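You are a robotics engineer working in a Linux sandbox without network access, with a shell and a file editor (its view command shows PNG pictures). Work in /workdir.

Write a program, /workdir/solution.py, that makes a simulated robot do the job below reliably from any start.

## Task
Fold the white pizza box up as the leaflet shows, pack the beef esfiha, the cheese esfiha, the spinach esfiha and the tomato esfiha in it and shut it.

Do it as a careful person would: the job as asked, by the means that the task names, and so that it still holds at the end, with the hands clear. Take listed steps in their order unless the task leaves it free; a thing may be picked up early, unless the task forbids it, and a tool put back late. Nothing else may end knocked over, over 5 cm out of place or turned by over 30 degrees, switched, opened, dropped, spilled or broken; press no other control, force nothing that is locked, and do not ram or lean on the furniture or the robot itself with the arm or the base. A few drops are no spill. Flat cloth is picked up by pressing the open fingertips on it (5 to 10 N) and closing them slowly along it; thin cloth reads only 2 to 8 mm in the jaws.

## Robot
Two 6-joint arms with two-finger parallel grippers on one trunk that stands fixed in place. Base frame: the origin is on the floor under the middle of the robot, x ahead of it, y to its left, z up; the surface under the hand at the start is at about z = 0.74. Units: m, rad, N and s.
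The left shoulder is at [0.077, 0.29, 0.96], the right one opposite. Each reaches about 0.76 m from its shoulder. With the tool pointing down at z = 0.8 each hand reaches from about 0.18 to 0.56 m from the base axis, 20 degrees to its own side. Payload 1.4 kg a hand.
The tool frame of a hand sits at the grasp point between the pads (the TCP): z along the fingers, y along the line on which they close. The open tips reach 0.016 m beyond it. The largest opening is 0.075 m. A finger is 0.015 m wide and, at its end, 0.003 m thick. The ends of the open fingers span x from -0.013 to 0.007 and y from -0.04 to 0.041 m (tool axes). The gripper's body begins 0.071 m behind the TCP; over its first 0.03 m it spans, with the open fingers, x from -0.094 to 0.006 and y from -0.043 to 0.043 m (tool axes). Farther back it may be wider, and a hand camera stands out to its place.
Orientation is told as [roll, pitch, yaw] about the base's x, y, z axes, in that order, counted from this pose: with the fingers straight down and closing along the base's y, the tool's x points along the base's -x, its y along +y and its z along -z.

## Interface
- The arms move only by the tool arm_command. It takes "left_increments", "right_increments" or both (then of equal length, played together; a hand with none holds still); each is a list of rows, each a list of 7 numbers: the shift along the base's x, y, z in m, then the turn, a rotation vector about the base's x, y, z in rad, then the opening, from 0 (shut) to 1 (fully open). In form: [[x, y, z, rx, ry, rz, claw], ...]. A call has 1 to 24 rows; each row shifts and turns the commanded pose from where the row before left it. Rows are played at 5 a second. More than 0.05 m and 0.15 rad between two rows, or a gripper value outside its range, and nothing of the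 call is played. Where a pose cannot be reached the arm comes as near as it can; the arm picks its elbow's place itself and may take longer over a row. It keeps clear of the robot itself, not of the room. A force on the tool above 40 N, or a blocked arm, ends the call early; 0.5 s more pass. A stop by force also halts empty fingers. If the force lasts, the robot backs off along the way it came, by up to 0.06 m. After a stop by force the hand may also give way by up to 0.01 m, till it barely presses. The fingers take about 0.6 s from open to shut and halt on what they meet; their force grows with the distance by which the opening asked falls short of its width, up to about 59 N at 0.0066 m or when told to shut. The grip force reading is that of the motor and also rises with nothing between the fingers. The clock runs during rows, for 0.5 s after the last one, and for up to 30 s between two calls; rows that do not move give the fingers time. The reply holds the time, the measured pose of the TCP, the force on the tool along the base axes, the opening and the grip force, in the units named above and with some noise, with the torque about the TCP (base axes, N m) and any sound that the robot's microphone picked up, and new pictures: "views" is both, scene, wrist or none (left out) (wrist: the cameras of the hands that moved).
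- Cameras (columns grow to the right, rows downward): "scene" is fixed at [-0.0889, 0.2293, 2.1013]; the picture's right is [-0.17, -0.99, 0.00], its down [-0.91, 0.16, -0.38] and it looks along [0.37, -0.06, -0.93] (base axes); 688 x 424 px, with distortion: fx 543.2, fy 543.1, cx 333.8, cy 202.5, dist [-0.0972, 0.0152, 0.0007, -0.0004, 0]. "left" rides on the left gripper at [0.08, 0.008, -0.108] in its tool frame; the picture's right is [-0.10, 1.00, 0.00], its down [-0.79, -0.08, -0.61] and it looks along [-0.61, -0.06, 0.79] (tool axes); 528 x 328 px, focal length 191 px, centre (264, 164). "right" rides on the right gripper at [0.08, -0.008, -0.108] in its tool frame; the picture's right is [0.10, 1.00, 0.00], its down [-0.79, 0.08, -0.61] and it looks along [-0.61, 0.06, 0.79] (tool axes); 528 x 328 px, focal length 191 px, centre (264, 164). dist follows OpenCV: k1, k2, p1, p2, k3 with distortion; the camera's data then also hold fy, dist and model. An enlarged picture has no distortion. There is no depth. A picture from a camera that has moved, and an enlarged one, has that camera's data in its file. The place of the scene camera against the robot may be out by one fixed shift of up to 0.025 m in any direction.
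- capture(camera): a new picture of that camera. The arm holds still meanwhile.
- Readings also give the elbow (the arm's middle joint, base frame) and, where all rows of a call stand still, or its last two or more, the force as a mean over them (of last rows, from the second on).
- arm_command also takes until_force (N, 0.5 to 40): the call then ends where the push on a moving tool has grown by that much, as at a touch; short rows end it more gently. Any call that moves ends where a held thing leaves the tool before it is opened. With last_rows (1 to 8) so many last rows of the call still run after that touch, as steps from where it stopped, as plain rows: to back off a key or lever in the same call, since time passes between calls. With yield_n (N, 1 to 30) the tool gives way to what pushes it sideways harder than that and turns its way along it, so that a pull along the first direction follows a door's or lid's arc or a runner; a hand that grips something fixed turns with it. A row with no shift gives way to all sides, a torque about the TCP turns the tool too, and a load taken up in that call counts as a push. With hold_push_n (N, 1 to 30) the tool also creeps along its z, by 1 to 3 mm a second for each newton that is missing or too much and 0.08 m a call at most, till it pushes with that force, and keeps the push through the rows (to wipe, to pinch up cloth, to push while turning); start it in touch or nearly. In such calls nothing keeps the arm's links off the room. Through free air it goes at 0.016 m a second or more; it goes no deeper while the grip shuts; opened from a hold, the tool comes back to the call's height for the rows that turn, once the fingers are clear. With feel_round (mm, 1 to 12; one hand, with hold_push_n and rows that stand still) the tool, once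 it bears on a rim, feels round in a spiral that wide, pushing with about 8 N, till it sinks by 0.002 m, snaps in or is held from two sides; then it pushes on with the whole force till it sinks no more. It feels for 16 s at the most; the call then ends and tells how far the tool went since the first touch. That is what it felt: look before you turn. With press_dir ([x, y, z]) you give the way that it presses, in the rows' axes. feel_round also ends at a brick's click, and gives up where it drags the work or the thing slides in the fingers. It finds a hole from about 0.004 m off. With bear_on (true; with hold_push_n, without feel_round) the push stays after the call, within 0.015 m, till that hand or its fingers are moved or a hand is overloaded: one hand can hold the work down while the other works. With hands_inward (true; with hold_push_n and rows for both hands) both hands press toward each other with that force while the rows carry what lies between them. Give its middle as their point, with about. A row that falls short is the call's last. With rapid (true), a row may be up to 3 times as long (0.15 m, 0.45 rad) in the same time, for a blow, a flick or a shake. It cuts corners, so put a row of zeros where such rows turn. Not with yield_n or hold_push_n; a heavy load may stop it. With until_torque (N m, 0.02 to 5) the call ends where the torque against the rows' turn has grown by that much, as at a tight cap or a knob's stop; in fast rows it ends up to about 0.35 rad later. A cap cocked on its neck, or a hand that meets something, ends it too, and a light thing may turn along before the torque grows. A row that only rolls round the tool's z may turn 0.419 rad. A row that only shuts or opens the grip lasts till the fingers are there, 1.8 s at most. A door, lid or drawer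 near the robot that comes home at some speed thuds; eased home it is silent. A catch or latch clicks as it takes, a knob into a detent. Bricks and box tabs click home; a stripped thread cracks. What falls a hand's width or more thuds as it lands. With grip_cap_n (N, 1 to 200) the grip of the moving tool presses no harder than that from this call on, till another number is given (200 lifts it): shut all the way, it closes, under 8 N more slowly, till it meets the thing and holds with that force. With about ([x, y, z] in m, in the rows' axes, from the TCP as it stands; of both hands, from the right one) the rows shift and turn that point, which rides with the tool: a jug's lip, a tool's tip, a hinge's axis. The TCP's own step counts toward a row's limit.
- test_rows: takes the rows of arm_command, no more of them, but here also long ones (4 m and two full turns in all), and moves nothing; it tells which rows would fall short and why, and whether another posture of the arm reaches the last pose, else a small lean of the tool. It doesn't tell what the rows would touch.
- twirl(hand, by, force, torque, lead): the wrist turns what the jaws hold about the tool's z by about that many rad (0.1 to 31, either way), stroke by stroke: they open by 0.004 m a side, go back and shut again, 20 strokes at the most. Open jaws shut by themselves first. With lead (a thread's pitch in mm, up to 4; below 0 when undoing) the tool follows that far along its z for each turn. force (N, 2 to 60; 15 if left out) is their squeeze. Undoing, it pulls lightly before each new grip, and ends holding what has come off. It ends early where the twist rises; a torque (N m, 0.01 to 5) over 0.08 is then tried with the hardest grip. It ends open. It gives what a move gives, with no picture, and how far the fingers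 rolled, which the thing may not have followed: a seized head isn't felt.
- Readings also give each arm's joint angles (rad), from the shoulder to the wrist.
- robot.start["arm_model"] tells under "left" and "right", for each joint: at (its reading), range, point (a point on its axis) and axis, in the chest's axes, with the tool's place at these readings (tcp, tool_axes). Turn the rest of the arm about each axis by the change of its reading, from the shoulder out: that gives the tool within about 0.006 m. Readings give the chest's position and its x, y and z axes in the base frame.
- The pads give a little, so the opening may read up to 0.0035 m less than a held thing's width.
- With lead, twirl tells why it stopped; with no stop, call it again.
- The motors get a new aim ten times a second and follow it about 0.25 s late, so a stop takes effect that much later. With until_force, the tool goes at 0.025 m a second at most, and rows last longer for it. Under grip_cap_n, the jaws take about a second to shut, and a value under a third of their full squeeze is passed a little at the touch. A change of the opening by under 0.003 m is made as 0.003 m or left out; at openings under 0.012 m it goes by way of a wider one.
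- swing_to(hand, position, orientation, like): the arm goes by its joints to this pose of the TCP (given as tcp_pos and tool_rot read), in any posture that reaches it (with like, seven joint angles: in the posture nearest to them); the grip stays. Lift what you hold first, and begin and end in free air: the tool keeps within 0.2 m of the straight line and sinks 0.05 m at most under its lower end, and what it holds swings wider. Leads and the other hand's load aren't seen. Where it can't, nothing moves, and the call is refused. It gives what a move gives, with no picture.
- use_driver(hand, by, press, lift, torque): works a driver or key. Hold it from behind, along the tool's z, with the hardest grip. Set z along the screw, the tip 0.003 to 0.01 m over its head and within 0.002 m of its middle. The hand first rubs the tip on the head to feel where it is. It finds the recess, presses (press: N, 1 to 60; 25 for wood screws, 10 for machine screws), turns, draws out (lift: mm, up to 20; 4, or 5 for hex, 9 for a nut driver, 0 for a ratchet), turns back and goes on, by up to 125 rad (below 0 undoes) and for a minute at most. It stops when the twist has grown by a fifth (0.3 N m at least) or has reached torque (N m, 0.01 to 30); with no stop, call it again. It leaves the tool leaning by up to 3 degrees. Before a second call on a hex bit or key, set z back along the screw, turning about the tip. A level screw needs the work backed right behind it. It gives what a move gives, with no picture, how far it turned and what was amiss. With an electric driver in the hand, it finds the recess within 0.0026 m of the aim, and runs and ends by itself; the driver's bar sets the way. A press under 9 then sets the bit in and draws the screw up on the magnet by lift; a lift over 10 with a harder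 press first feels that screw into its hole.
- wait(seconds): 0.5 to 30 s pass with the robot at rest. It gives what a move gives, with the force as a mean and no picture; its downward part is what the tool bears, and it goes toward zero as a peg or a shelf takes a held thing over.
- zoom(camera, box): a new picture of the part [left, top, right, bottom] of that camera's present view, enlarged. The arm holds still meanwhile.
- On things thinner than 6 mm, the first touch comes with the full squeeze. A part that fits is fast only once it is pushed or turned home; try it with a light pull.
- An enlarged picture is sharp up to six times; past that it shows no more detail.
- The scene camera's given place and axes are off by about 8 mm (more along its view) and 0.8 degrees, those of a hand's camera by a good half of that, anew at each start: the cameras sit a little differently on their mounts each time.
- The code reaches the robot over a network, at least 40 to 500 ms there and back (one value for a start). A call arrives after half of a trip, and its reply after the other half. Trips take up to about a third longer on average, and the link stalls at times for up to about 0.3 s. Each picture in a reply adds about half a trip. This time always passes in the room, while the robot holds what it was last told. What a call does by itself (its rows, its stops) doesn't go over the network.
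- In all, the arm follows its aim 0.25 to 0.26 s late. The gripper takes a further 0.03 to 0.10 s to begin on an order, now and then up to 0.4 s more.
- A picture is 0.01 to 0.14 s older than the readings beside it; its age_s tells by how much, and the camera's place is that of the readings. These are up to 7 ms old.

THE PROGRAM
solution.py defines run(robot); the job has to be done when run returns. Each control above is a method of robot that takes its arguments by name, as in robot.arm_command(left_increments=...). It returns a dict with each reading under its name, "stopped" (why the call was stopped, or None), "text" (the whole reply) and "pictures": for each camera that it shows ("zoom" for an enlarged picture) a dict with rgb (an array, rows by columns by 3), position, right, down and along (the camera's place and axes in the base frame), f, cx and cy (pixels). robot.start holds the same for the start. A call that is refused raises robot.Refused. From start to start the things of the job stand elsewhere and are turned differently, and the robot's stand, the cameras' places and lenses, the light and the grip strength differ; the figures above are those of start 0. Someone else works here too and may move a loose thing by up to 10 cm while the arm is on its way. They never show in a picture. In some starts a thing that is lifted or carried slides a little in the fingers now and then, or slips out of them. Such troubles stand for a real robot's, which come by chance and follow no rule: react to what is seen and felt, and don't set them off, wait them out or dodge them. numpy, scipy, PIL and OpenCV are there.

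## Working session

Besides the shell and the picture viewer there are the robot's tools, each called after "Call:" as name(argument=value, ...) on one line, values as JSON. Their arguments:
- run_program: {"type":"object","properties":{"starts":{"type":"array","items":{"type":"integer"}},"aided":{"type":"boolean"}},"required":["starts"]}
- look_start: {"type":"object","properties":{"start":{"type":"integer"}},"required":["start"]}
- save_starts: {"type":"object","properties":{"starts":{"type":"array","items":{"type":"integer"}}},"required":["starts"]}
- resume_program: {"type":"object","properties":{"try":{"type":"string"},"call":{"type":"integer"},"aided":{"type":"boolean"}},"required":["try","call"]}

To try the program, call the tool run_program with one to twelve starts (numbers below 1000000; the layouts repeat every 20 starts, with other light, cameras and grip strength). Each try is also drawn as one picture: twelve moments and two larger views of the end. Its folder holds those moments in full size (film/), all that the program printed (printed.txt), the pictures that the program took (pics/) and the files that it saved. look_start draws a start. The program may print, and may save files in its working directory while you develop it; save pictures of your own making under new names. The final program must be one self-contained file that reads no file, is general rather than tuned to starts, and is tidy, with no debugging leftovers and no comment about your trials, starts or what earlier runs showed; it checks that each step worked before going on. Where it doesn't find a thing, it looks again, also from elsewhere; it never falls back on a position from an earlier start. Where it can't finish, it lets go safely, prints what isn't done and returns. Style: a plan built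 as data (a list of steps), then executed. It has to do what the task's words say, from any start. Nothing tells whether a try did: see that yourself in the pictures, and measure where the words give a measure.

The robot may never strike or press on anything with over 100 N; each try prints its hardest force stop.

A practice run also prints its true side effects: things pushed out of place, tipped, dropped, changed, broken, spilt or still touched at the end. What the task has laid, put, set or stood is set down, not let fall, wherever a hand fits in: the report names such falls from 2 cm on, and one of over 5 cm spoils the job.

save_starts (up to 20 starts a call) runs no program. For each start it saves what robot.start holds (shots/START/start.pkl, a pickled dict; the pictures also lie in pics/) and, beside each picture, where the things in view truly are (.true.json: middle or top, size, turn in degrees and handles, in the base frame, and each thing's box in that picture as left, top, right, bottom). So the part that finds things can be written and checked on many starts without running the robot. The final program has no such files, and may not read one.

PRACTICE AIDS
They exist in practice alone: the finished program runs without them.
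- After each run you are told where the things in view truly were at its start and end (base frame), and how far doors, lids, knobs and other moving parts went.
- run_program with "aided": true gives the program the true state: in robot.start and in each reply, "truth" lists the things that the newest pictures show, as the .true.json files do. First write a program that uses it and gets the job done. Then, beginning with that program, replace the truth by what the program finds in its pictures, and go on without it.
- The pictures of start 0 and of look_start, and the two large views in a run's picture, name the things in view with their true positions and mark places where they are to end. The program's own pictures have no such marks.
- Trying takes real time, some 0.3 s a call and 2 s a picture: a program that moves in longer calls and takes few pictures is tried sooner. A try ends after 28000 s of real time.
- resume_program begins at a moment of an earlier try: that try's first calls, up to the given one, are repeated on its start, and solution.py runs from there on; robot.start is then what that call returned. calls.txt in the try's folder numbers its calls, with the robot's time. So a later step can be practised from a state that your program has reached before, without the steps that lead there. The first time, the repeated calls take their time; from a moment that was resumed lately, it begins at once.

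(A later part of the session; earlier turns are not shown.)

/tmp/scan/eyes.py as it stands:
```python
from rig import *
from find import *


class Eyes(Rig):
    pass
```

```bash
cd /workdir/dev; cat rig.py space.py
```

```text
from find import *
import re

FLEX = vec(.06, .06, .06, .5, .5, .5) * DEG
PARK = {'left': pose(down(20), [.27, .45, .98]), 'right': pose(down(-20), [.27, -.42, .96])}


class Trouble(Exception):
    pass


class Rig:
    """Moves the hands to true poses and keeps the world model up to date."""

    def __init__(self, robot):
        self.robot, self.last = robot, robot.start
        self.world = World(robot.start)
        self.aim = {h: read_pose(robot.start, h) for h in HANDS}
        self.goal = {h: self.aim[h].copy() for h in HANDS}
        self.grip = dict.fromkeys(HANDS, WIDE)
        self.push = dict.fromkeys(HANDS, vec(0, 0, 0))
        self.near, self.far, self.tray, self.food = 0, 1, None, {}
        self.holding, self.carrying = {}, ()

    def call(self, name, **kw):
        reply = getattr(self.robot, name)(**kw)
        if 'left_tcp_pos' in reply:
            self.last = reply
            self.world.note(reply)
        return reply

    def command(self, h, T, force):
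        ch = self.world.chain[h]
        return ch.forward(np.clip(pressing(self.world, h, ch.solve(T)[0], force), *(ch.range + (.015, -.015)).T))

    def play(self, paths, step=.03, turn=.12, carrying=False, **kw):
        """paths: hand -> list of (true pose, opening or None, force), played together."""
        rows, leg_of, start = {h: [] for h in paths}, [], dict(self.aim)
        for k, points in enumerate(zip(*paths.values())):
            legs = {}
            for h, (T, grip, force) in zip(paths, points):
                aim, grip = self.command(h, T, vec(*force)), self.grip[h] if grip is None else grip
                legs[h] = aim[:3, 3] - self.aim[h][:3, 3], rotvec(aim[:3, :3] @ self.aim[h][:3, :3].T), self.grip[h], grip
                self.aim[h], self.goal[h], self.grip[h], self.push[h] = aim, T, grip, vec(*force)
            n = int(max(max(np.linalg.norm(s) / step, np.linalg.norm(r) / turn) for s, r, _, _ in legs.values())) + 1
            leg_of += [k] * n
            for h, (s, r, g0, g1) in legs.items():
                rows[h] += [[*(s / n).tolist(), *(r / n).tolist(), float(np.clip((g0 + (g1 - g0) * (i + 1) / n) / WIDE, 0, 1))] for i in range(n)]
        for i in range(0, len(leg_of), 24):
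            reply = self.call('arm_command', **{h + '_increments': r[i:i + 24] for h, r in rows.items()}, **kw)
            short = {h: (i + int(k), float(m)) for h, k, m in re.findall(r'(left|right) hand out of reach.*?row (\d+).*?short by ([\d.]+) m', reply['text'])}
            if why := reply['stopped']:
                at = re.search(r'row (\d+)', why)
                at = min(i + (int(at[1]) - 1 if at else 23), len(leg_of) - 1)
                for h in rows:
                    self.aim[h], self.goal[h], self.push[h], self.grip[h] = self.world.read[h], self.world.tool(h), NONE, rows[h][at][6] * WIDE
                if carrying or 'left the tool' not in why:
                    raise Trouble(why)
                return self.play({h: path[leg_of[at]:] for h, path in paths.items()}, step, turn, **kw)
            if any(m + np.linalg.norm(np.sum(rows[h][k:i + 24] + [[0] * 7], 0)[:3]) > .009 for h, (k, m) in short.items()):
                for h in rows:
                    played = np.array(rows[h][:min(short.values())[0]])
                    played[-1, :6] *= max(1 - short.get(h, (0, 0))[1] / (np.linalg.norm(played[-1, :3]) + 1e-6), 0)
                    self.aim[h], self.goal[h], self.grip[h] = reduce(nudged, played, start[h]), self.world.tool(h), played[-1, 6] * WIDE
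                raise Trouble('a pose is out of reach')

    def go(self, h, T, grip=None, force=NONE, **kw):
        self.play({h: [(T, grip, force)]}, **kw)

    def tool(self, h):
        """The true pose of a tool, with the bending of the links under its load."""
        ch, T = self.world.chain[h], self.world.tool(h)
        J = ch.jacobian(ch.solve(T)[0], apply(T, TIP))
        bend = -J @ (FLEX * (self.push[h] @ J[:3]))
        return placed(rot(bend[3:]) @ T[:3, :3], TIP, apply(T, TIP) + bend[:3])

    def heading(self, h, at):
        to = at - self.world.chain[h].points[0]
        return np.degrees(np.arctan2(to[1], to[0]))

    def stance(self, h, T=None, grip=None, force=NONE):
        return Stance(self.world, h, self.goal[h] if T is None else T, self.grip[h] if grip is None else grip, force=force)

    def others(self, leave=()):
        """Points on the leaflets' stands, the tray's rim and the esfihas."""
        pts = [grid([self.far + .02], np.arange(-.3, .7, .012), np.arange(TABLE + .008, 1.02, .012))]
        pts += [apply(self.tray, TRAY_RIM)] if self.tray is not None else []
        return np.vstack(pts + [at + FOOD_POINTS for name, at in self.food.items() if name not in leave])

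    def cloud(self, *states, leave=()):
        """What stands up from the table: the card as it is and in these other states, and the other things."""
        W = self.world
        pts = np.vstack([card_cloud(W.base, {**W.angles, **state}, leave) for state in ({},) + states] + [self.others(leave)])
        return cKDTree(pts[pts[:, 2] > TABLE + 2 * CARD])

    def route(self, h, start, T, grip, arm):
        """Poses that lead from start to T (up, over by the joints, down) past the other arm, or None."""
        ch, cloud = self.world.chain[h], self.cloud()
        ends = []
        for end in (start, T):
            home = unit((ch.points[0] - end[:3, 3]) * (1, 1, 0))
            steps = [(0, 0)] + [(up, back) for up in (.03, .065, .11, .17, .25) for back in (0, .3, .7)]
            shifts = np.array([up * (UP + back * home) for up, back in steps])
            S = Stance(self.world, h, moved(end, shifts), grip)
            room = np.minimum(S.own, S.gap_to_arm(arm))
            if end is T and room[0] < -.006:
                return None
            free = room > min(room[0], .003) - .003
            free[0] = S.gap_to_things(cloud, tips=-1)[0] > .02
            ends.append([(S.T[i], S.q[i], np.linalg.norm(shifts[i]) + steps[i][1] * .1, room[i]) for i in np.flatnonzero(free)])
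        park = ch.solve(PARK[h])[0]
        ways = [(ca + cb + .3 * len(via), [qa] + via + [qb], min(ra, rb)) for _, qa, ca, ra in ends[0] for _, qb, cb, rb in ends[1] for via in ([], [park])]
        best = np.inf, None
        for cost, stops, room in sorted(ways, key=lambda way: way[0])[:120]:
            if cost > best[0]:
                break
            q = np.vstack([np.linspace(p, r, int((np.abs(r - p) / (.07, .07, .1, .13, .13, .14)).max()) + 2)[1:] for p, r in zip(stops, stops[1:])])
            S = Stance(self.world, h, None, grip, np.r_[stops[:1], q])
            gap = min(S.body.min(), S.gap_to_arm(arm).min())
            if gap > min(room, .005) - .003:
                things = S.gap_to_things(cloud, tips=-1).min()
                cost += squeeze(max(gap, 0), .02) * .2 + squeeze(things, .02)
                if things > .003 and cost < best[0]:
                    best = cost, list(S.T) + [T]
        return best[1]

    def travel(self, **targets):
        """Takes hands to (pose, opening), one after the other, parking one or both in between where they would meet."""
        parks = [[]] + [[(h, (PARK[h], None)) for h in hands] for hands in (HANDS[:1], HANDS[1:], HANDS, HANDS[::-1])]
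        for moves in [park + list(targets.items())[::order] for park in parks for order in (1, -1)[:len(targets)]]:
            at, grips, paths = dict(self.goal), dict(self.grip), []
            for h, (T, grip) in moves:
                grip = grips[h] if grip is None else grip
                path = self.route(h, at[h], T, max(grips[h], grip), self.stance(other(h), at[other(h)], grips[other(h)]))
                if path is None or self.push[h].any():
                    break
                paths.append({h: [(p, grip if i else None, NONE) for i, p in enumerate(path)]})
                at[h], grips[h] = T, grip
            else:
                for path in paths:
                    self.play(path, step=.049, turn=.149)
                return
        raise Trouble('no clear way for the hands')

    def back_off(self):
        """Sets down what is carried, lets go, and draws the hands back."""
        for h in sorted(HANDS, key=lambda h: h in self.holding):
            self.holding.pop(h, None)
            if self.carrying and .04 < self.last[h + '_opening'] < .062:
                place = min(self.carrying, key=lambda T: np.linalg.norm((T - self.goal[h])[:2, 3]))
                with suppress(Trouble):
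                    self.play({h: [(moved(place, UP * z), None, NONE) for z in (max((self.goal[h] - place)[2, 3], 0), .004, 0)]})
            T, grip = self.tool(h), min(max(self.grip[h], self.last[h + '_opening'] + .012, .025), WIDE)
            ways = moved(T, vec(UP * .015 - T[:3, 2] * .035, UP * .04, (.02, 0, .035)))
            with suppress(Trouble):
                self.play({h: [(T, None, NONE)] * 2 + [(T, grip, NONE)] * 4})
            with suppress(Trouble):
                self.go(h, ways[np.minimum(self.stance(h, ways).own, .01).argmax()], grip_cap_n=200)
        self.carrying = ()

    def picture(self, h):
        """A view from a hand at rest. An idle hand's aim is drawn toward its reading, so that the two don't drift apart."""
        self.call('wait', seconds=.5)
        for hand in HANDS:
            read, aim = self.world.read[hand], self.aim[hand]
            off = np.r_[(read - aim)[:3, 3], rotvec(read[:3, :3] @ aim[:3, :3].T)]
            if not self.push[hand].any():
                self.aim[hand] = nudged(aim, off * np.clip(np.linalg.norm(off * (1, 1, 1, .2, .2, .2)) / .008, .2, 1))
        return self.world.view(h, self.call('capture', camera=h)['pictures'][h])

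    def in_world(self, T):
        """Poses given in the box's axes (z from the table) as poses in the base frame."""
        return moved(self.world.base, -UP * CARD / 2) @ T
from world import *

TIP = vec(0, 0, .016)
WIDE = .075
NONE = vec(0, 0, 0)
STIFFNESS = vec(165, 305, 280, 15.5, 14, 10)
# Balls (link, x, y, z, radius in mm) that stand for an upright arm and its hand; those off the middle plane come in pairs.
BALLS = [(1, 0, 0, 0, 56), (1, 0, 0, 90, 42), (1, 0, 0, 180, 42), (2, -1, 0, 270, 71), (2, -51, 0, 351, 42), (2, -55, 0, 448, 35),
         (2, -59, 0, 509, 50), (3, -122, 0, 558, 34), (3, -125, 0, 592, 33), (3, -139, 15, 579, 19), (4, -64, 0, 573, 32), (4, -63, 0, 595, 33),
         (5, -42, 0, -95, 26), (5, -45, 32, -70, 20), (5, -90, 57, -59, 6), (5, 0, 57, -61, 8), (5, -95, 12, -82, 6), (5, 86, 0, -120, 24),
         (5, 41, 0, -114, 12), (6, -53, 23, -51, 7), (6, -20, 6, -30, 12), (6, -1, 3, 0, 10)]
BALLS = np.array([(j, x, s * y, z, r) for j, x, y, z, r in BALLS for s in ((1, -1) if y else (1,))]) / (1, 1000, 1000, 1000, 1000)
LINK, RADIUS = BALLS[:, 0].astype(int), BALLS[:, 4]


def other(h):
    return HANDS[h == 'left']


def hand_points(opening, step=.011):
    """Points on the skin of a hand, in tool coordinates."""
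    pts = []
    for part in hand_shapes(opening):
        for a, b, c in part[ConvexHull(part).simplices]:
            n = int(max(np.linalg.norm(e) for e in (a - b, b - c, c - a)) / step) + 1
            pts += [a + (b - a) * i / n + (c - a) * j / n for i in range(n + 1) for j in range(n + 1 - i)]
    pts = np.array(pts)
    return pts[np.unique(np.round(pts / step), axis=0, return_index=True)[1]]


def _card_points(step=.005):
    pts = {}
    for name, (_, _, _, outline) in PANELS.items():
        lo, hi = outline.min(0) + 1e-4, outline.max(0) - 1e-4
        flat = grid(*[np.linspace(a, b, int((b - a) / step) + 2) for a, b in zip(lo, hi)], [0])
        pts[name] = flat[inside(outline, flat)]
    return pts


CARD_POINTS = _card_points()


def card_cloud(base, angles, leave=()):
    poses = panel_poses(base, angles)
    return np.vstack([apply(poses[k], pts) for k, pts in CARD_POINTS.items() if k not in leave])


def pressing(world, h, q, force):
    """The joint angles to ask for so that the soft arm truly stands at q and there presses with its fingertips."""
    ch, told = world.chain[h], world.command_for(h, q)
    if force.any():
        told += (ch.jacobian(q, apply(ch.forward(q), TIP))[..., :3, :] * force[..., None]).sum(-2) / STIFFNESS
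    return told


class Stance:
    """An arm at some true tool poses (or true joint angles): how much room it has there, in m."""

    def __init__(self, world, h, T=None, opening=0., q=None, force=NONE):
        ch = world.chain[h]
        q, spare = ch.solve(T) if q is None else (q, np.inf)
        told = pressing(world, h, q, force)
        self.q, self.T, self.opening = q, ch.forward(q), opening
        limits = .1 * np.minimum(told - ch.range[:, 0], ch.range[:, 1] - told).min(-1)
        self.reach = np.minimum(np.minimum(spare, ch.solve(ch.forward(told))[1]), limits)
        F = ch.frames(np.stack([q, told]))
        links = [f @ inv(upright) @ pose(p=ch.stack[1]) for f, upright in zip(F, ch.upright[:5])] + [F[5] @ ch.tool] * 2
        balls = BALLS[:, 1:4] + np.outer((LINK == 6) * np.sign(BALLS[:, 2]), (0, opening / 2, 0))
        self.balls = np.concatenate([apply(link, balls[LINK == j]) for j, link in enumerate(links)], -2)
        wrist, r = self.balls[..., LINK > 2, :], RADIUS[LINK > 2]
        platform = np.linalg.norm(wrist - np.clip(wrist, *PLATFORM[:2]), axis=-1) - PLATFORM[2]
        shoulder = np.linalg.norm(wrist[..., None, :] - self.balls[..., None, :2, :], axis=-1) - RADIUS[:2]
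        pedestal = np.linalg.norm(wrist - np.clip(wrist, ch.points[0] * (1, 1, 0) + UP * .87, ch.points[0] * (1, 1, 0) + UP), axis=-1) - .048
        self.body = (np.minimum(np.minimum(platform, pedestal), shoulder.min(-1)) - r).min((0, -1)) - .004
        self.own = np.minimum(self.reach, self.body)

    def part(self, which):
        some = copy(self)
        some.T, some.balls = self.T[which], self.balls[:, which]
        return some

    def gap_to_arm(self, arm):
        """The least gap to the other arm, over all of that arm's poses."""
        gaps = []
        for mine, theirs in zip(self.balls, arm.balls):
            b = theirs.reshape(-1, 3)
            d = np.sqrt(np.maximum(dot(mine, mine)[..., None] + dot(b, b) - 2 * mine @ b.T, 0))
            gaps.append(((d - np.resize(RADIUS, len(b))).min(-1) - RADIUS).min(-1))
        return np.minimum(*gaps) - .005

    def gap_to_things(self, cloud, tips=.025, most=.03):
        """The least gap to a cloud of points and, but for the fingertips, to the table."""
        skin = hand_skin(round(self.opening, 3))
        pts = apply(self.T, skin)
        gap = (pts[..., skin[:, 2] < TIP[2] - tips, 2] - TABLE - CARD).min(-1, initial=most)
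        arm, r = self.balls[0][..., (LINK > 1) & (LINK < 5), :], RADIUS[(LINK > 1) & (LINK < 5)]
        gap = np.minimum(gap, (arm[..., 2] - r - TABLE).min(-1))
        if cloud.n:
            gap = np.minimum(gap, cloud.query(pts, distance_upper_bound=most)[0].min(-1) - .003)
            gap = np.minimum(gap, (cloud.query(arm, distance_upper_bound=.1)[0] - r).min(-1))
        return np.minimum(gap, most)


hand_skin = lru_cache(None)(hand_points)


def squeeze(gap, wanted):
    """A cost that rises as a gap falls under what is wanted, steeply once it is gone."""
    return np.maximum(1 - gap / wanted, 0) ** 2 + np.maximum(-gap, 0) * 1000
```

```bash
cd /workdir/dev; cat find.py eyes.py steps.py devrig.py
```

```text
from space import *

FOOD_RADIUS, FOOD_HEIGHT, FOOD_FLOOR = .027, .017, TABLE + .004
# Which way each filling differs from the crust, in red and in green.
FILLINGS = {'beef': unit((-.6, -.8)), 'cheese': unit((.6, .8)), 'spinach': unit((-1, -.2)), 'tomato': unit((0, -1))}
FOOD_POINTS = np.vstack([spin(UP, np.arange(0, 360, 15)) @ vec(r, 0, FOOD_HEIGHT) for r in (.009, .018, FOOD_RADIUS)])
TRAY = vec(.15, .0775)
TRAY_CORNERS = vec((1, 1, 1), (-1, 1, 1), (-1, -1, 1), (1, -1, 1)) * (*TRAY, .006)
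TRAY_SIDES = np.roll(TRAY_CORNERS, -1, 0) - TRAY_CORNERS
TRAY_RIM = (TRAY_CORNERS[:, None] + TRAY_SIDES[:, None] * np.linspace(.01, .99, 30)[:, None]).reshape(-1, 3)


def table_limits(views, card):
    """Where the table begins and where the leaflets' stands rise from it: the long steps from dark to bright on either side of the card's middle."""
    xs, ys = np.arange(.1, .95, .002), np.arange(-.25, .62, .005)
    bare = cKDTree(card[:, :2]).query(grid(xs, ys), distance_upper_bound=.012)[0].reshape(len(xs), -1) > 1
    total, count = np.zeros((2, len(xs) - 6))
    for v in views:
        rgb, seen = v.from_above(xs, ys, TABLE)
        light, seen = np.log(rgb.mean(2) + 10), seen & bare
        seen = seen[6:] & seen[:-6]
        total += (np.clip(light[6:] - light[:-6], -.7, .7) * seen).sum(1)
        count += seen.sum(1)
    step, xs = total / (count + 25), xs[3:-3]
    before, behind = step * (xs < card[:, 0].mean() - .04), step * (xs > card[:, 0].max() - .01)
    if behind.max() < .15:
        return None
    return xs[before.argmax()] if before.max() > .28 else PLATFORM[1][0], xs[behind.argmax()]


def find_food(view, far):
    """The esfihas that a view shows: filling -> place."""
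    step = .0015
    xs, ys = np.arange(.12, far + .04, step), np.arange(-.5, .45, step)
    rgb, seen = view.from_above(xs, ys, FOOD_FLOOR + FOOD_HEIGHT * .6)
    light = rgb.sum(2)
    rgb = (rgb + 4) / np.median(rgb[seen & (light >= np.percentile(light[seen], 80))] + 4, axis=0)
    colour = np.clip((.72 - rgb.min(2) / rgb.max(2)) / .2, 0, 1) * seen
    offsets = grid(*[np.arange(-25, 26)] * 2).reshape(51, 51, 2) * step
    r = np.linalg.norm(offsets, axis=2) / FOOD_RADIUS
    disc, round_it = r < .95, (r > 1.15) & (r < 1.35)
    match = cv2.filter2D(np.float32(colour), -1, np.float32(disc / disc.sum() - round_it / round_it.sum()))[25:-25, 25:-25]
    found = {}
    while match.max() > .6:
        i, j = np.unravel_index(match.argmax(), match.shape)
        match[max(i - 25, 0):i + 26, max(j - 25, 0):j + 26] = 0
        patch, weight = rgb[i:i + 51, j:j + 51], colour[i:i + 51, j:j + 51] * (r < 1.2)
        filling, crust = (np.median(patch[part], axis=0) for part in (r < .55, (r > .8) & (r < .95)))
        if seen[i:i + 51, j:j + 51][r < 1].mean() > .93 and .45 < crust[1] / crust[0] < 1.25 and crust[2] < .85 * crust[1]:
            name = max(FILLINGS, key=lambda k: FILLINGS[k] @ np.log(filling / crust)[:2])
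            found.setdefault(name, np.r_[(xs[i + 25], ys[j + 25]) + np.tensordot(weight, offsets) / weight.sum(), FOOD_FLOOR])
    return found


def find_tray(view, food):
    """The tray's pose: where its outline lies best on the view's edges, under the esfihas."""
    g = grid(*[np.arange(-.09, .091, .006)] * 2, np.radians(np.arange(-90, 90, 3)))
    places = box_pose(*(g + np.r_[food.mean(0)[:2], 0]).T)
    places = places[(np.abs(apply(inv(places), food)[..., :2]) < TRAY - .02).all((1, 2))]
    return best_places(view, places, TRAY_RIM, np.repeat(TRAY_SIDES, 30, 0), np.zeros(120, bool), .008, 1)[0] if len(places) else None
from rig import *


class Eyes(Rig):
    """Finds things with the hands' cameras."""

    def look_from(self, h, at, distance, yaw):
        """A view with the fingers pointing at a place from this far, as nearly from above as the arm can."""
        heading, g = self.heading(h, at), grid((-25, 0, 25), (0, 8, 16, 24, 32, 40), (-40, 0, 40), (1, .8, 1.25))
        T = placed(down(yaw + g[:, 0], g[:, 1], heading + g[:, 2]), np.outer(distance * g[:, 3], (-.12, 0, 1)), at)
        S = self.stance(h, T, WIDE)
        cost = ((g - (0, 0, 0, 1)) ** 2 / vec(60, 30, 90, .4) ** 2).sum(1) + squeeze(S.own, .02) + squeeze(S.gap_to_things(self.cloud(), tips=-1, most=.02), .02)
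        targets = {other(h): (PARK[other(h)], None), h: (T[cost.argmin()], WIDE)}
        try:
            self.travel(**targets)
        except Trouble:
            self.back_off()
            self.travel(**targets)
        return self.picture(h)

    def locate(self, view, places, guesses=()):
        """Fits the box where it is believed to be, failing that at other places, then with other guesses at its folds."""
        W = self.world
        best = W.fit([view], 2)
        if best.share < .72:
            _, pts, along, free = rim_points(W.base, W.angles, view.prior[:3, 3])
            view.T, before = view.prior, W.P.copy()
            starts = best_places(view, places, apply(inv(W.base), pts), along @ W.base[:3, :3], free, .016, 5)
            W.doubt(.015, 4)
            elsewhere = max((W.fit([view], 1, T) for T in starts), key=lambda fit: fit.score)
            if elsewhere.score > best.score + 6:
                best = elsewhere
            else:
                W.P = before
        for guess in guesses:
            fit = W.fit([view], 0, best.base, {**best.angles, **guess})
            if fit.score > best.score + 2:
                best = fit
        self.trace('locate', None, None, (round(best.share, 2), round(best.score)))
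        if best.share > .5 and best.score > 10:
            W.accept(best)
            return True
        return False

    def nearby(self):
        """Poses to which someone may have moved the box."""
        shifts = grid(*[np.arange(-.12, .121, .012)] * 2, np.arange(-32, 33, 4))
        return self.world.base @ pose(spin(UP, shifts[:, 2]), shifts * (1, 1, 0))

    def find_blank(self):
        W = self.world
        places = box_pose(*grid(np.arange(.15, .7, .015), np.arange(-.15, .45, .015), np.radians(np.arange(-48, 49, 4))).T)
        W.doubt(.05, 10)
        found = any(self.locate(W.view(h, self.last['pictures'][h]), places) for h in HANDS)
        for y, tilt in ((.3, 0), (.15, 25), (.35, 25)):
            if not found:
                self.travel(right=(PARK['right'], WIDE), left=(pose(down(0, tilt), (.3, y, 1.02)), WIDE))
                found = self.locate(self.picture('left'), places)
        if not found:
            raise Trouble('no pizza box is to be seen')
        self.far = card_cloud(W.base, W.angles)[:, 0].max() + .02

    def learn_arm(self, h):
        """Looks at the flat blank in several postures, and at the fingertips, to learn where the hand truly is."""
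        W, side = self.world, np.sign(self.world.chain[h].points[0][1])
        for v, distance, roll in ((.07, .15, 0), (0, .09, 65), (.04, .04, 20), (0, .1, -60), (.09, .1, -20)):
            at = apply(W.base, vec(0, v * side, 0))
            self.locate(self.look_from(h, at, distance, self.heading(h, at) + roll * side), self.nearby())
            if distance < .05:
                self.trace('tips', None, None, W.see_tips(h, self.call('zoom', camera=h, box=[170, 110, 358, 227])['pictures']['zoom']))

    def find_table(self):
        """Finds the table's near edge and the foot of the leaflets' stands."""
        W, views = self.world, []
        for v, yaw in ((.12, -80), (.05, 80), (.25, -70), (.15, 0)):
            views.append(self.look_from('left', apply(W.base, vec(0, v, 0)), .2, yaw))
            self.locate(views[-1], self.nearby())
            limits = table_limits(views, card_cloud(W.base, W.angles))
            if limits and len(views) > 1:
                self.near, self.far = limits
                return self.trace('table', None, None, limits)
        raise Trouble('the free part of the table is not to be made out')

    def food_in(self, view):
        found = find_food(view, self.far)
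        self.food.update(found)
        return found

    def look_for_food(self, *names):
        """Looks at these esfihas where they were last seen, and then all over the table and into the box."""
        W, missing = self.world, set(names)
        middle = (max(self.near, .2) + self.far) / 2
        last = [self.food[name] for name in names if name in self.food]
        looks = [('right', np.mean(last, 0), .2 if len(names) > 1 else .13, 80)] if last else []
        looks += [('right', vec(middle, y, TABLE), .22, yaw) for y, yaw in ((-.2, 80), (-.08, 80), (-.28, 60), (-.15, 0))] + [('left', W.base[:3, 3], .2, 0)]
        for h, at, distance, yaw in looks:
            view = self.look_from(h, at, distance, yaw)
            missing -= set(self.food_in(view))
            if not missing:
                return view
        raise Trouble('no ' + ' or '.join(sorted(missing)) + ' esfiha is to be seen')

    def find_tray(self):
        for _ in range(2):
            view = self.look_for_food(*FILLINGS)
        self.tray = find_tray(view, np.array(list(self.food.values())))
        self.trace('food', None, None, None)

    def survey(self, guesses=()):
        """Sees from above where the box stands and how it is folded."""
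        W = self.world
        W.doubt(.004, 1.2)
        for h, distance, yaw in (('left', .2, 0), ('left', .17, -60), ('right', .17, 60), ('left', .24, 50)):
            view = self.look_from(h, card_cloud(W.base, W.angles).mean(0) * (1, 1, 0) + UP * TABLE, distance, yaw)
            if self.locate(view, self.nearby(), guesses):
                return self.food_in(view)
        raise Trouble('the box is not to be seen')

    def see(self, h):
        """Checks from close by that the box is where it was, and sets the hand right against it."""
        W = self.world
        W.doubt(.001, .2)
        fit = W.fit([self.picture(h)], 1)
        self.trace('see', None, None, (round(fit.share, 2), round(fit.score)))
        if fit.share < .4:
            raise Trouble('the box is not where it was')
        W.accept(fit)
from job import *

# words: what the step is called. action, part: the method that does it. folds: the angles at which a try may leave them; the last is the aim.
# slack: how far short of the aim they may stay. home: where the box best stands for the step (x, y, yaw). Angles are in degrees.
Step = namedtuple('Step', 'words action part folds slack home')
WALLS, LID = (.37, .13, -3), (.365, .1, 0)
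UPRIGHT = 0, 22, 45, 68, 110, 89
# Stages follow each other; the steps of one stage may go in any order.
PLAN = [
    [Step(f'raise the {words} side wall', 'raise_side', (name,), {name: UPRIGHT}, 6, WALLS) for words, name in (('far', 'sideF'), ('near', 'sideN'))],
    [Step(f'fold in the {words} ear', 'fold_ear', (name,), {name: UPRIGHT}, 5, WALLS)
     for words, name in (('far front', 'fearF'), ('far back', 'bearF'), ('near front', 'fearN'), ('near back', 'bearN'))],
    [Step('roll the front wall over the ears', 'roll_front', (),
          dict(front=(0, 20, 43, 50, 55, 62, 75, 90), top=(0, 0, 1, 15, 35, 48, 60, 81), inner=(0, 0, 1, 3, 6, 28, 60, 98)), 14, WALLS)],
    [Step(f'fold in the {words} wing', 'crease_wing', (name,), {name: UPRIGHT}, 11, LID) for words, name in (('far', 'wingF'), ('near', 'wingN'))],
    [Step('raise the back wall and the lid', 'raise_lid', (), dict(back=(0, 12, 25, 40), lid=(0, 0, 2, 9)), 15, LID)],
    [Step('fold in the flap', 'crease_flap', (), dict(flap=(0, 22, 45, 90, 68)), 12, LID)],
    [Step(f'pack the {name} esfiha', 'pack', (name,), {}, 0, LID) for name in FILLINGS],
    [Step('shut the lid', 'shut', (), dict(back=(45, 50, 60, 86, 86, 88), lid=(20, 35, 50, 78, 78, 93), flap=(68, 68, 68, 68, -7, 86)), 8, LID)],
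]
EASY, MOST_TRIES = 1.7, 4


class Worker(Job):
    """Takes the steps of the plan: makes room for each, does it, and looks whether it is done."""

    def done(self, step, tries):
        if step.action == 'pack':
            return self.packed(*step.part)
        return all(self.world.angles[name] > angles[-1] - step.slack - 3 * max(tries - 1, 0) for name, angles in step.folds.items())

    def cost(self, step, base):
        """How hard a step is with the box at this place."""
        here, self.world.base = self.world.base, base
        cost = next(getattr(self, step.action)(*step.part))
        self.world.base = here
        return cost

    def room(self, places):
        """How much room the card has at these places: to the stands, the robot, the table's edge and the tray."""
        card = card_cloud(np.eye(4), self.world.angles)[::17]
        pts = apply(places, card)
        x, high = pts[..., 0], card[:, 2] > .025
        room = [self.far - .008 - x.max(-1), x[..., high].min(-1, initial=1) - .18, np.minimum(x.mean(-1), places[..., 0, 3]) - self.near - .05]
        if self.tray is not None:
            room.append((np.abs(apply(inv(self.tray), pts[..., ~high, :])[..., :2]) - TRAY).max(-1).min(-1) - .015)
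        return np.min(room, 0)

    def make_room(self, step, cost):
        """Slides the box to a place where a step is easier, if there is one."""
        W = self.world
        g = grid(np.arange(.29, .54, .01), np.arange(.02, .3, .015), np.arange(-21, 22, 7))
        places = box_pose(g[:, 0], g[:, 1], g[:, 2] * DEG)
        g = (g - step.home) / (.03, .06, 12)
        odds = np.where(self.room(places) > 0, (g ** 2).sum(1), np.inf)
        best, least = (cost - .4, None), min(self.room(W.base), 0) - .003
        for _ in range(14):
            i = odds.argmin()
            if best[0] < EASY - .4 or odds[i] == np.inf:
                break
            odds += 3 * np.exp(-((g - g[i]) ** 2).sum(1) * 2)
            odds[i] = np.inf
            if self.room(W.base @ self.way_to(places[i])).min() > least:
                cost = self.cost(step, places[i])
                self.trace('place', None, None, (np.round(g[i] * (30, 60, 12) + vec(1000, 1000, 1) * step.home), round(cost, 1)))
                if cost < best[0]:
                    best = min(best, (cost + max(next(self.slide(places[i])) - 1.5, 0), places[i]), key=lambda place: place[0])
        if best[1] is not None:
            self.do(self.slide(best[1]))
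            self.survey()

    def do(self, action):
        if next(action) > HOPELESS / 2:
            raise Trouble('the hands cannot get at it')
        next(action, None)

    def attempt(self, step, cost):
        W = self.world
        before = {name: W.angles[name] for name in step.folds}
        try:
            if cost > EASY and self.standing():
                self.make_room(step, cost)
            self.do(getattr(self, step.action)(*step.part))
            W.doubt(**{name: (angles[-1], 7) for name, angles in step.folds.items()})
        except Trouble as trouble:
            print(f'While trying to {step.words}: {trouble}.')
            self.back_off()
            W.doubt(.01, 3, **{name: (None, 10) for name in step.folds})
        self.survey([before] + [dict(zip(step.folds, angles)) for angles in zip(*step.folds.values())])

    def prepare(self):
        self.find_blank()
        self.learn_arm('left')
        self.find_table()
        self.learn_arm('right')
        self.find_tray()

    def take(self, stage):
        tries = {step.words: 0 for step in stage}
        while todo := [step for step in stage if not self.done(step, tries[step.words])]:
            costs = []
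            while len(costs) < len(todo) and min(costs, default=np.inf) > EASY:
                costs.append(self.cost(todo[len(costs)], self.world.base))
            step = todo[np.round(costs, 1).argmin()]
            tries[step.words] += 1
            if tries[step.words] > MOST_TRIES:
                raise Trouble(f'{MOST_TRIES} tries to {step.words} have failed')
            self.attempt(step, min(costs))
from devlib import *
from steps import *
import pickle, os, time
np.set_printoptions(linewidth=200, suppress=True, precision=1, legacy='1.25')
class DevRig(Worker):
    mute=('prise','felt','in','rise','roll','down','carry','tuck','home','twisted','over','see','locate','tips','place')
    cheat=loud=False
    def __init__(self, robot, resume=None):
        self.log=[]; self.spent={}; self.n=0; self.known={}; self.out=open('trace.txt','w'); self.brief=open('brief.txt','w')
        if resume:
            d=pickle.load(open(resume,'rb'))
            class Fake: start=d['start']
            Job.__init__(self,Fake); self.robot=robot; self.start=d['start']
            for k,v in d['world'].items(): setattr(self.world,k,v)
            for k,v in d['rig'].items():
                if k not in('mute','things','carrying'): setattr(self,k,v)
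            if 'left_tcp_pos' in robot.start: self.last=robot.start; self.world.note(robot.start)
        else:
            Job.__init__(self,robot); self.start=robot.start
        self.reply=robot.start; self.t0=time.time()
    def p(self,*a,quiet=False):
        print(*a,file=self.out,flush=True)
        if not quiet: print(*a,file=self.brief,flush=True)
        if str(a[0]).startswith(('GAVE','TIME')) or self.loud and not quiet: print(*a)
    def mark(self,name):
        w={k:v for k,v in vars(self.world).items() if k not in('chain',)}
        r={k:v for k,v in vars(self).items() if k not in('brief','spent','robot','world','log','start','out','reply','last','t0')}
        pickle.dump(dict(start=self.start,world=w,rig=r),open(f'state_{self.n}.pkl','wb')); self.p(f'== {name} @{self.n} {time.time()-self.t0:.0f}s')
    def call(self,name,**kw):
        W=self.world
        before=dict(x=W.x.copy(),P=W.P.astype('f4'),base=W.base.copy(),angles=dict(W.angles),seen_at=dict(W.seen_at)) if name in('capture','zoom') else None
        t=time.time(); r=Job.call(self,name,**kw); self.n+=1; self.spent[name]=self.spent.get(name,0)+time.time()-t
        self.log.append((self.n,name,{k:v for k,v in kw.items() if 'incr' not in k},{k:v for k,v in r.items() if k!='pictures'},before,r.get('pictures'),{h:a.copy() for h,a in self.aim.items()}))
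        self.reply=r
        if r.get('stopped'): self.p('STOP',self.n,r['stopped'][:90])
        for line in r['text'].split('\n'):
            if any(w in line.lower() for w in('sound','click','thud','heard','out of reach')): self.p('HEARD',self.n,line.replace('hand out of reach, approached as far as the arm can','')[:100],quiet='reach' in line)
        for k,x in things(r).items():
            if 'esfiha' in k or k=='white pizza box':
                c=vec(*x['centre']); d=c-self.known.get(k,c); self.known[k]=c
                if np.linalg.norm(d)>.012: self.p('MOVED',self.n,k[:11],np.round(d*1000),quiet=bool(self.carrying))
        return r
    def tip(self,h,point=TIP):
        return apply(inv(self.world.base)@self.tool(h),point)*1000+[0,0,1.5]
    def angs(self):
        old=getattr(self,'_angs',{}); new=true_angles(self.reply); ch={k:a for k,a in new.items() if abs(a-old.get(k,0))>1}
        self._angs={**old,**ch}; return ' '.join('%s=%d'%(k,round(a)) for k,a in ch.items())
    def off(self):
        B=true_box(self.reply); W=self.world
        return '' if B is None else np.r_[(W.base-B)[:2,3]*1000,np.degrees(rotvec(W.base[:3,:3]@B[:3,:3].T)[2])]
    def trace(self,tag,h,point,extra):
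        q=tag in self.mute
        if tag=='food': extra=' '.join('%s%s'%(k[0],np.round((p-self.known.get(k+' esfiha',p))[:2]*1000)) for k,p in self.food.items())
        if tag=='table': extra='%.3f %.3f'%extra
        if h is None: self.p(self.n,tag,extra,self.off() if tag in('see','locate') else '',quiet=q); return
        self.p(self.n,tag,h[0],self.tip(h,point),'F',np.round(self.world.base[:3,:3].T@self.last[h+'_force']),extra,self.angs(),self.off(),quiet=q)
    def survey(self,*a):
        r=Worker.survey(self,*a); W=self.world
        old=getattr(self,'_told',{}); T=true_angles(self.reply) or W.angles
        self.p(self.n,'box',np.round(np.r_[W.base[:2,3]*1000,np.degrees(rotvec(W.base[:3,:3])[2])]),self.off(),' '.join('%s=%d(%+d)'%(k,round(a),round(W.angles[k]-a)) for k,a in T.items() if abs(a-old.get(k,0))>2 or abs(W.angles[k]-a)>6)); self._told={**old,**T}
        if self.cheat: sync(self)
        return r
    def attempt(self,step,cost):
        self.mark(f'{step.words} {cost:.1f}'); Worker.attempt(self,step,cost)
    def go_on(self,first=None,last=99):
        try:
            if first is None: self.prepare()
            for stage in PLAN[first or 0:last]: self.take(stage)
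            self.mark('end')
        except Trouble as e: self.p('GAVE UP',e)
        finally: self.save()
    def back_off(self):
        import sys; self.p(self.n,'BACK OFF',str(sys.exc_info()[1])[:80]); Worker.back_off(self)
    def save(self):
        self.p('TIME %.0f cpu %.0f sim %.0f'%(time.time()-self.t0,time.process_time(),self.last['time_s']),{k:round(v) for k,v in self.spent.items()})
        pickle.dump(self.log,open('log.pkl','wb'))
def sync(A):
    B=true_box(A.reply)
    if B is not None: A.world.base=B
    A.world.angles.update(true_angles(A.reply))
def resumed(robot,run,n):
    import glob
    A=DevRig(robot,resume=glob.glob(f'/workdir/runs/{run:03d}_*/state_{n}.pkl')[0]); A.angs(); return A
```

```bash
cd /workdir/dev; sed -n 228,318p job.py
```

```text
        plans = [(*self.pair(h, paths, cost, .05, ways.out[0] * vec(-.005, .01, .025), vs, states[12::5], -ways.out * 13 * flat), h) for h in hands]
        cost, i, hold, h = min(plans, key=lambda plan: plan[0])
        yield cost
        self.trace('plan', None, None, (h, [round(float(p[0]), 2) for p in plans], g[i] * (1000, 1, 1, 1), apply(inv(W.base) @ hold, TIP)[:2] * 1000))
        grasp, cracking = Grasp(name, *g[i]), [{name: a} for a in (0, 11, 17, 24, 31, 37)]
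        self.begin(h, moved(paths[i, 0], W.base[:3, :3] @ grasp.out * .008 + UP * .035), WIDE, hold, 26)
        if flat:
            (self.scoop if overhangs[i] else self.prise)(h, grasp, cracking, 13, lever)
            self.work(h, moved(self.local(h), np.outer((0, 0, 0, .012), grasp.out)), np.outer((.6, .3, 0, 0), -grasp.out * 13))
        _, radial, normal = free_edge(name, states)
        poses = grasp.pushing(states, depth, grips / 2)
        forces = normal * np.interp(angles - angles[0], (0, 18), (0, 1))[:, None] * np.interp(angles, (130, 150), (7, 11))[:, None]
        forces -= radial * np.interp(angles, (12, 20, 60), (0, 4, 0))[:, None] * flat
        self.work(h, moved(poses[0], grasp.out * .01 - UP * .002))
        self.work(h, poses, forces, grips)
        self.trace('over', h, grasp.finger(vec(grips[-1] / 2))[0], '')
        self.call('wait', seconds=dwell)
        self.trace('over', h, grasp.finger(vec(grips[-1] / 2))[0], '')
        back = np.flatnonzero(angles > 62)[::-1]
        self.work(h, poses[back], forces[back] * np.linspace(1, 0, len(back))[:, None], grips[back])
        self.work(h, moved(poses[back[-1]], UP * .035))
        self.let_go(other(h))
        W.doubt(**{k: (-16, 8) for k in FOLDS if PANELS[k][0] == name})

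    def raise_side(self, name):
        return self.fold_over(name, 150, 8, (-.05, -.025, 0, .025, .05), (-.06, -.03, 0, .03, .06), HANDS)

    def crease_wing(self, name):
        return self.fold_over(name, 160, 1, np.sign(PANELS[name][1][0]) * vec(.025, .01, -.01, -.03), (.175, .19, .205, .22, .24), ['left'])

    def slide(self, target):
        """Takes the box by a standing wall and slides it to a new place."""
        W, grasps, cost = self.world, [], []
        g = grid((0, 1), (-.04, 0, .04), (-40, -20, 0, 20, 40))
        for name in self.standing():
            R = Grasp(name, *g.T[[1, 0]], 0 * g[:, 0], g[:, 2]).attitude(np.zeros((len(g), 1)))[:, 0]
            middle, inward, _ = outer_face(name, [W.angles], .023)
            grasps += list(placed(R, TIP, middle + inward * (.005 if name == 'front' else .0015) + g[:, 1:2] * PANELS[name][2]))
            cost += list((g[:, 2] / 60) ** 2 + (g[:, 1] / .1) ** 2)
        grasps, cloud = np.array(grasps), self.cloud(leave=('front', 'top', 'inner', 'sideN', 'sideF'))
        paths, best = self.in_world(self.way_to(target) @ grasps[:, None]), (np.inf,)
        for h in HANDS:
            S = self.stance(h, np.concatenate([paths, moved(paths[:, [0, -1]], UP * .05)], 1), .04)
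            total = cost + squeeze(S.reach.min(1), .02) + squeeze(S.body.min(1), .02) + squeeze(S.gap_to_things(cKDTree(self.others())).min(1), .015)
            total += squeeze(self.stance(h, paths[:, 0], .04).gap_to_things(cloud), .008)
            best = min(best, (total.min(), total.argmin(), h))
        cost, i, h = best
        yield cost
        self.trace('plan', None, None, (round(cost, 2), h, self.standing()[i // len(g)], g[i % len(g)]))
        self.travel(**{other(h): (PARK[other(h)], None), h: (moved(paths[i, 0], UP * .045), .04)})
        self.see(h)
        self.work(h, grasps[[i] * 2])
        self.work(h, grasps[[i] * 6], grips=0, grip_cap_n=25)
        self.trace('pinched', h, TIP, self.last[h + '_opening'] * 1000)
        held = inv(self.tool(h)) @ W.base
        self.play({h: [(moved(T, UP * .003), None, NONE) for T in paths[i]] + [(paths[i, -1], None, NONE)]}, step=.012, turn=.06)
        now = self.tool(h) @ held
        W.base = box_pose(*now[:2, 3], np.arctan2(now[1, 0], now[0, 0]))
        self.play({h: [(paths[i, -1], .04, NONE)] * 3 + [(moved(paths[i, -1], UP * .05), None, NONE)]}, grip_cap_n=200)

    def standing(self):
        return [name for name in ('sideN', 'sideF', 'front') if self.world.angles[name] > 65]

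    def way_to(self, target):
        """Five poses from the box's place to another, in its own axes."""
        shift, shares = inv(self.world.base) @ target, np.linspace(0, 1, 5)
        return pose(rot(np.outer(shares, rotvec(shift[:3, :3]))), np.outer(shares, shift[:3, 3]))

    def pack(self, name):
        """Lifts an esfiha off the tray with a light grip and sets it down in a free corner of the box."""
        W, h = self.world, 'right'
        packed = [k for k in self.food if self.packed(k)]
        spots = apply(self.in_world(np.eye(4)), SPOTS)
        spot = spots[np.argmax([min([np.linalg.norm(at - self.food[k]) for k in packed] + [.07]) for at in spots])]

        def ways(at, opening):
            yaws = self.heading(h, at) + np.arange(-100, 101, 10)
            R = down(yaws, np.arange(0, 41, 8)[:, None], yaws)
            T = placed(R, TIP - UP * .005, at + UP * .009)
            S = self.stance(h, np.array([T, moved(T, UP * .065)]), opening)
            cost = squeeze(S.own.min(0), .015) + squeeze(S.gap_to_things(self.cloud(leave=[name])).min(0), .008) + ((yaws - yaws.mean()) / 200) ** 2
            return T[np.arange(6), cost.argmin(1)], cost.min(1) + np.arange(6) ** 2 / 100
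        puts, put_cost = ways(spot, .064)
        yield put_cost.min()
        self.look_for_food(name)
        picks, pick_cost = ways(self.food[name], WIDE)
        i = (pick_cost + put_cost).argmin()
        self.trace('plan', None, None, (i * 8, round(pick_cost[i], 2), round(put_cost[i], 2)))
        was = self.food[name]
        self.travel(right=(moved(picks[i], UP * .055), WIDE))
        shift = self.food_in(self.picture(h)).get(name, was + 1) - was
```

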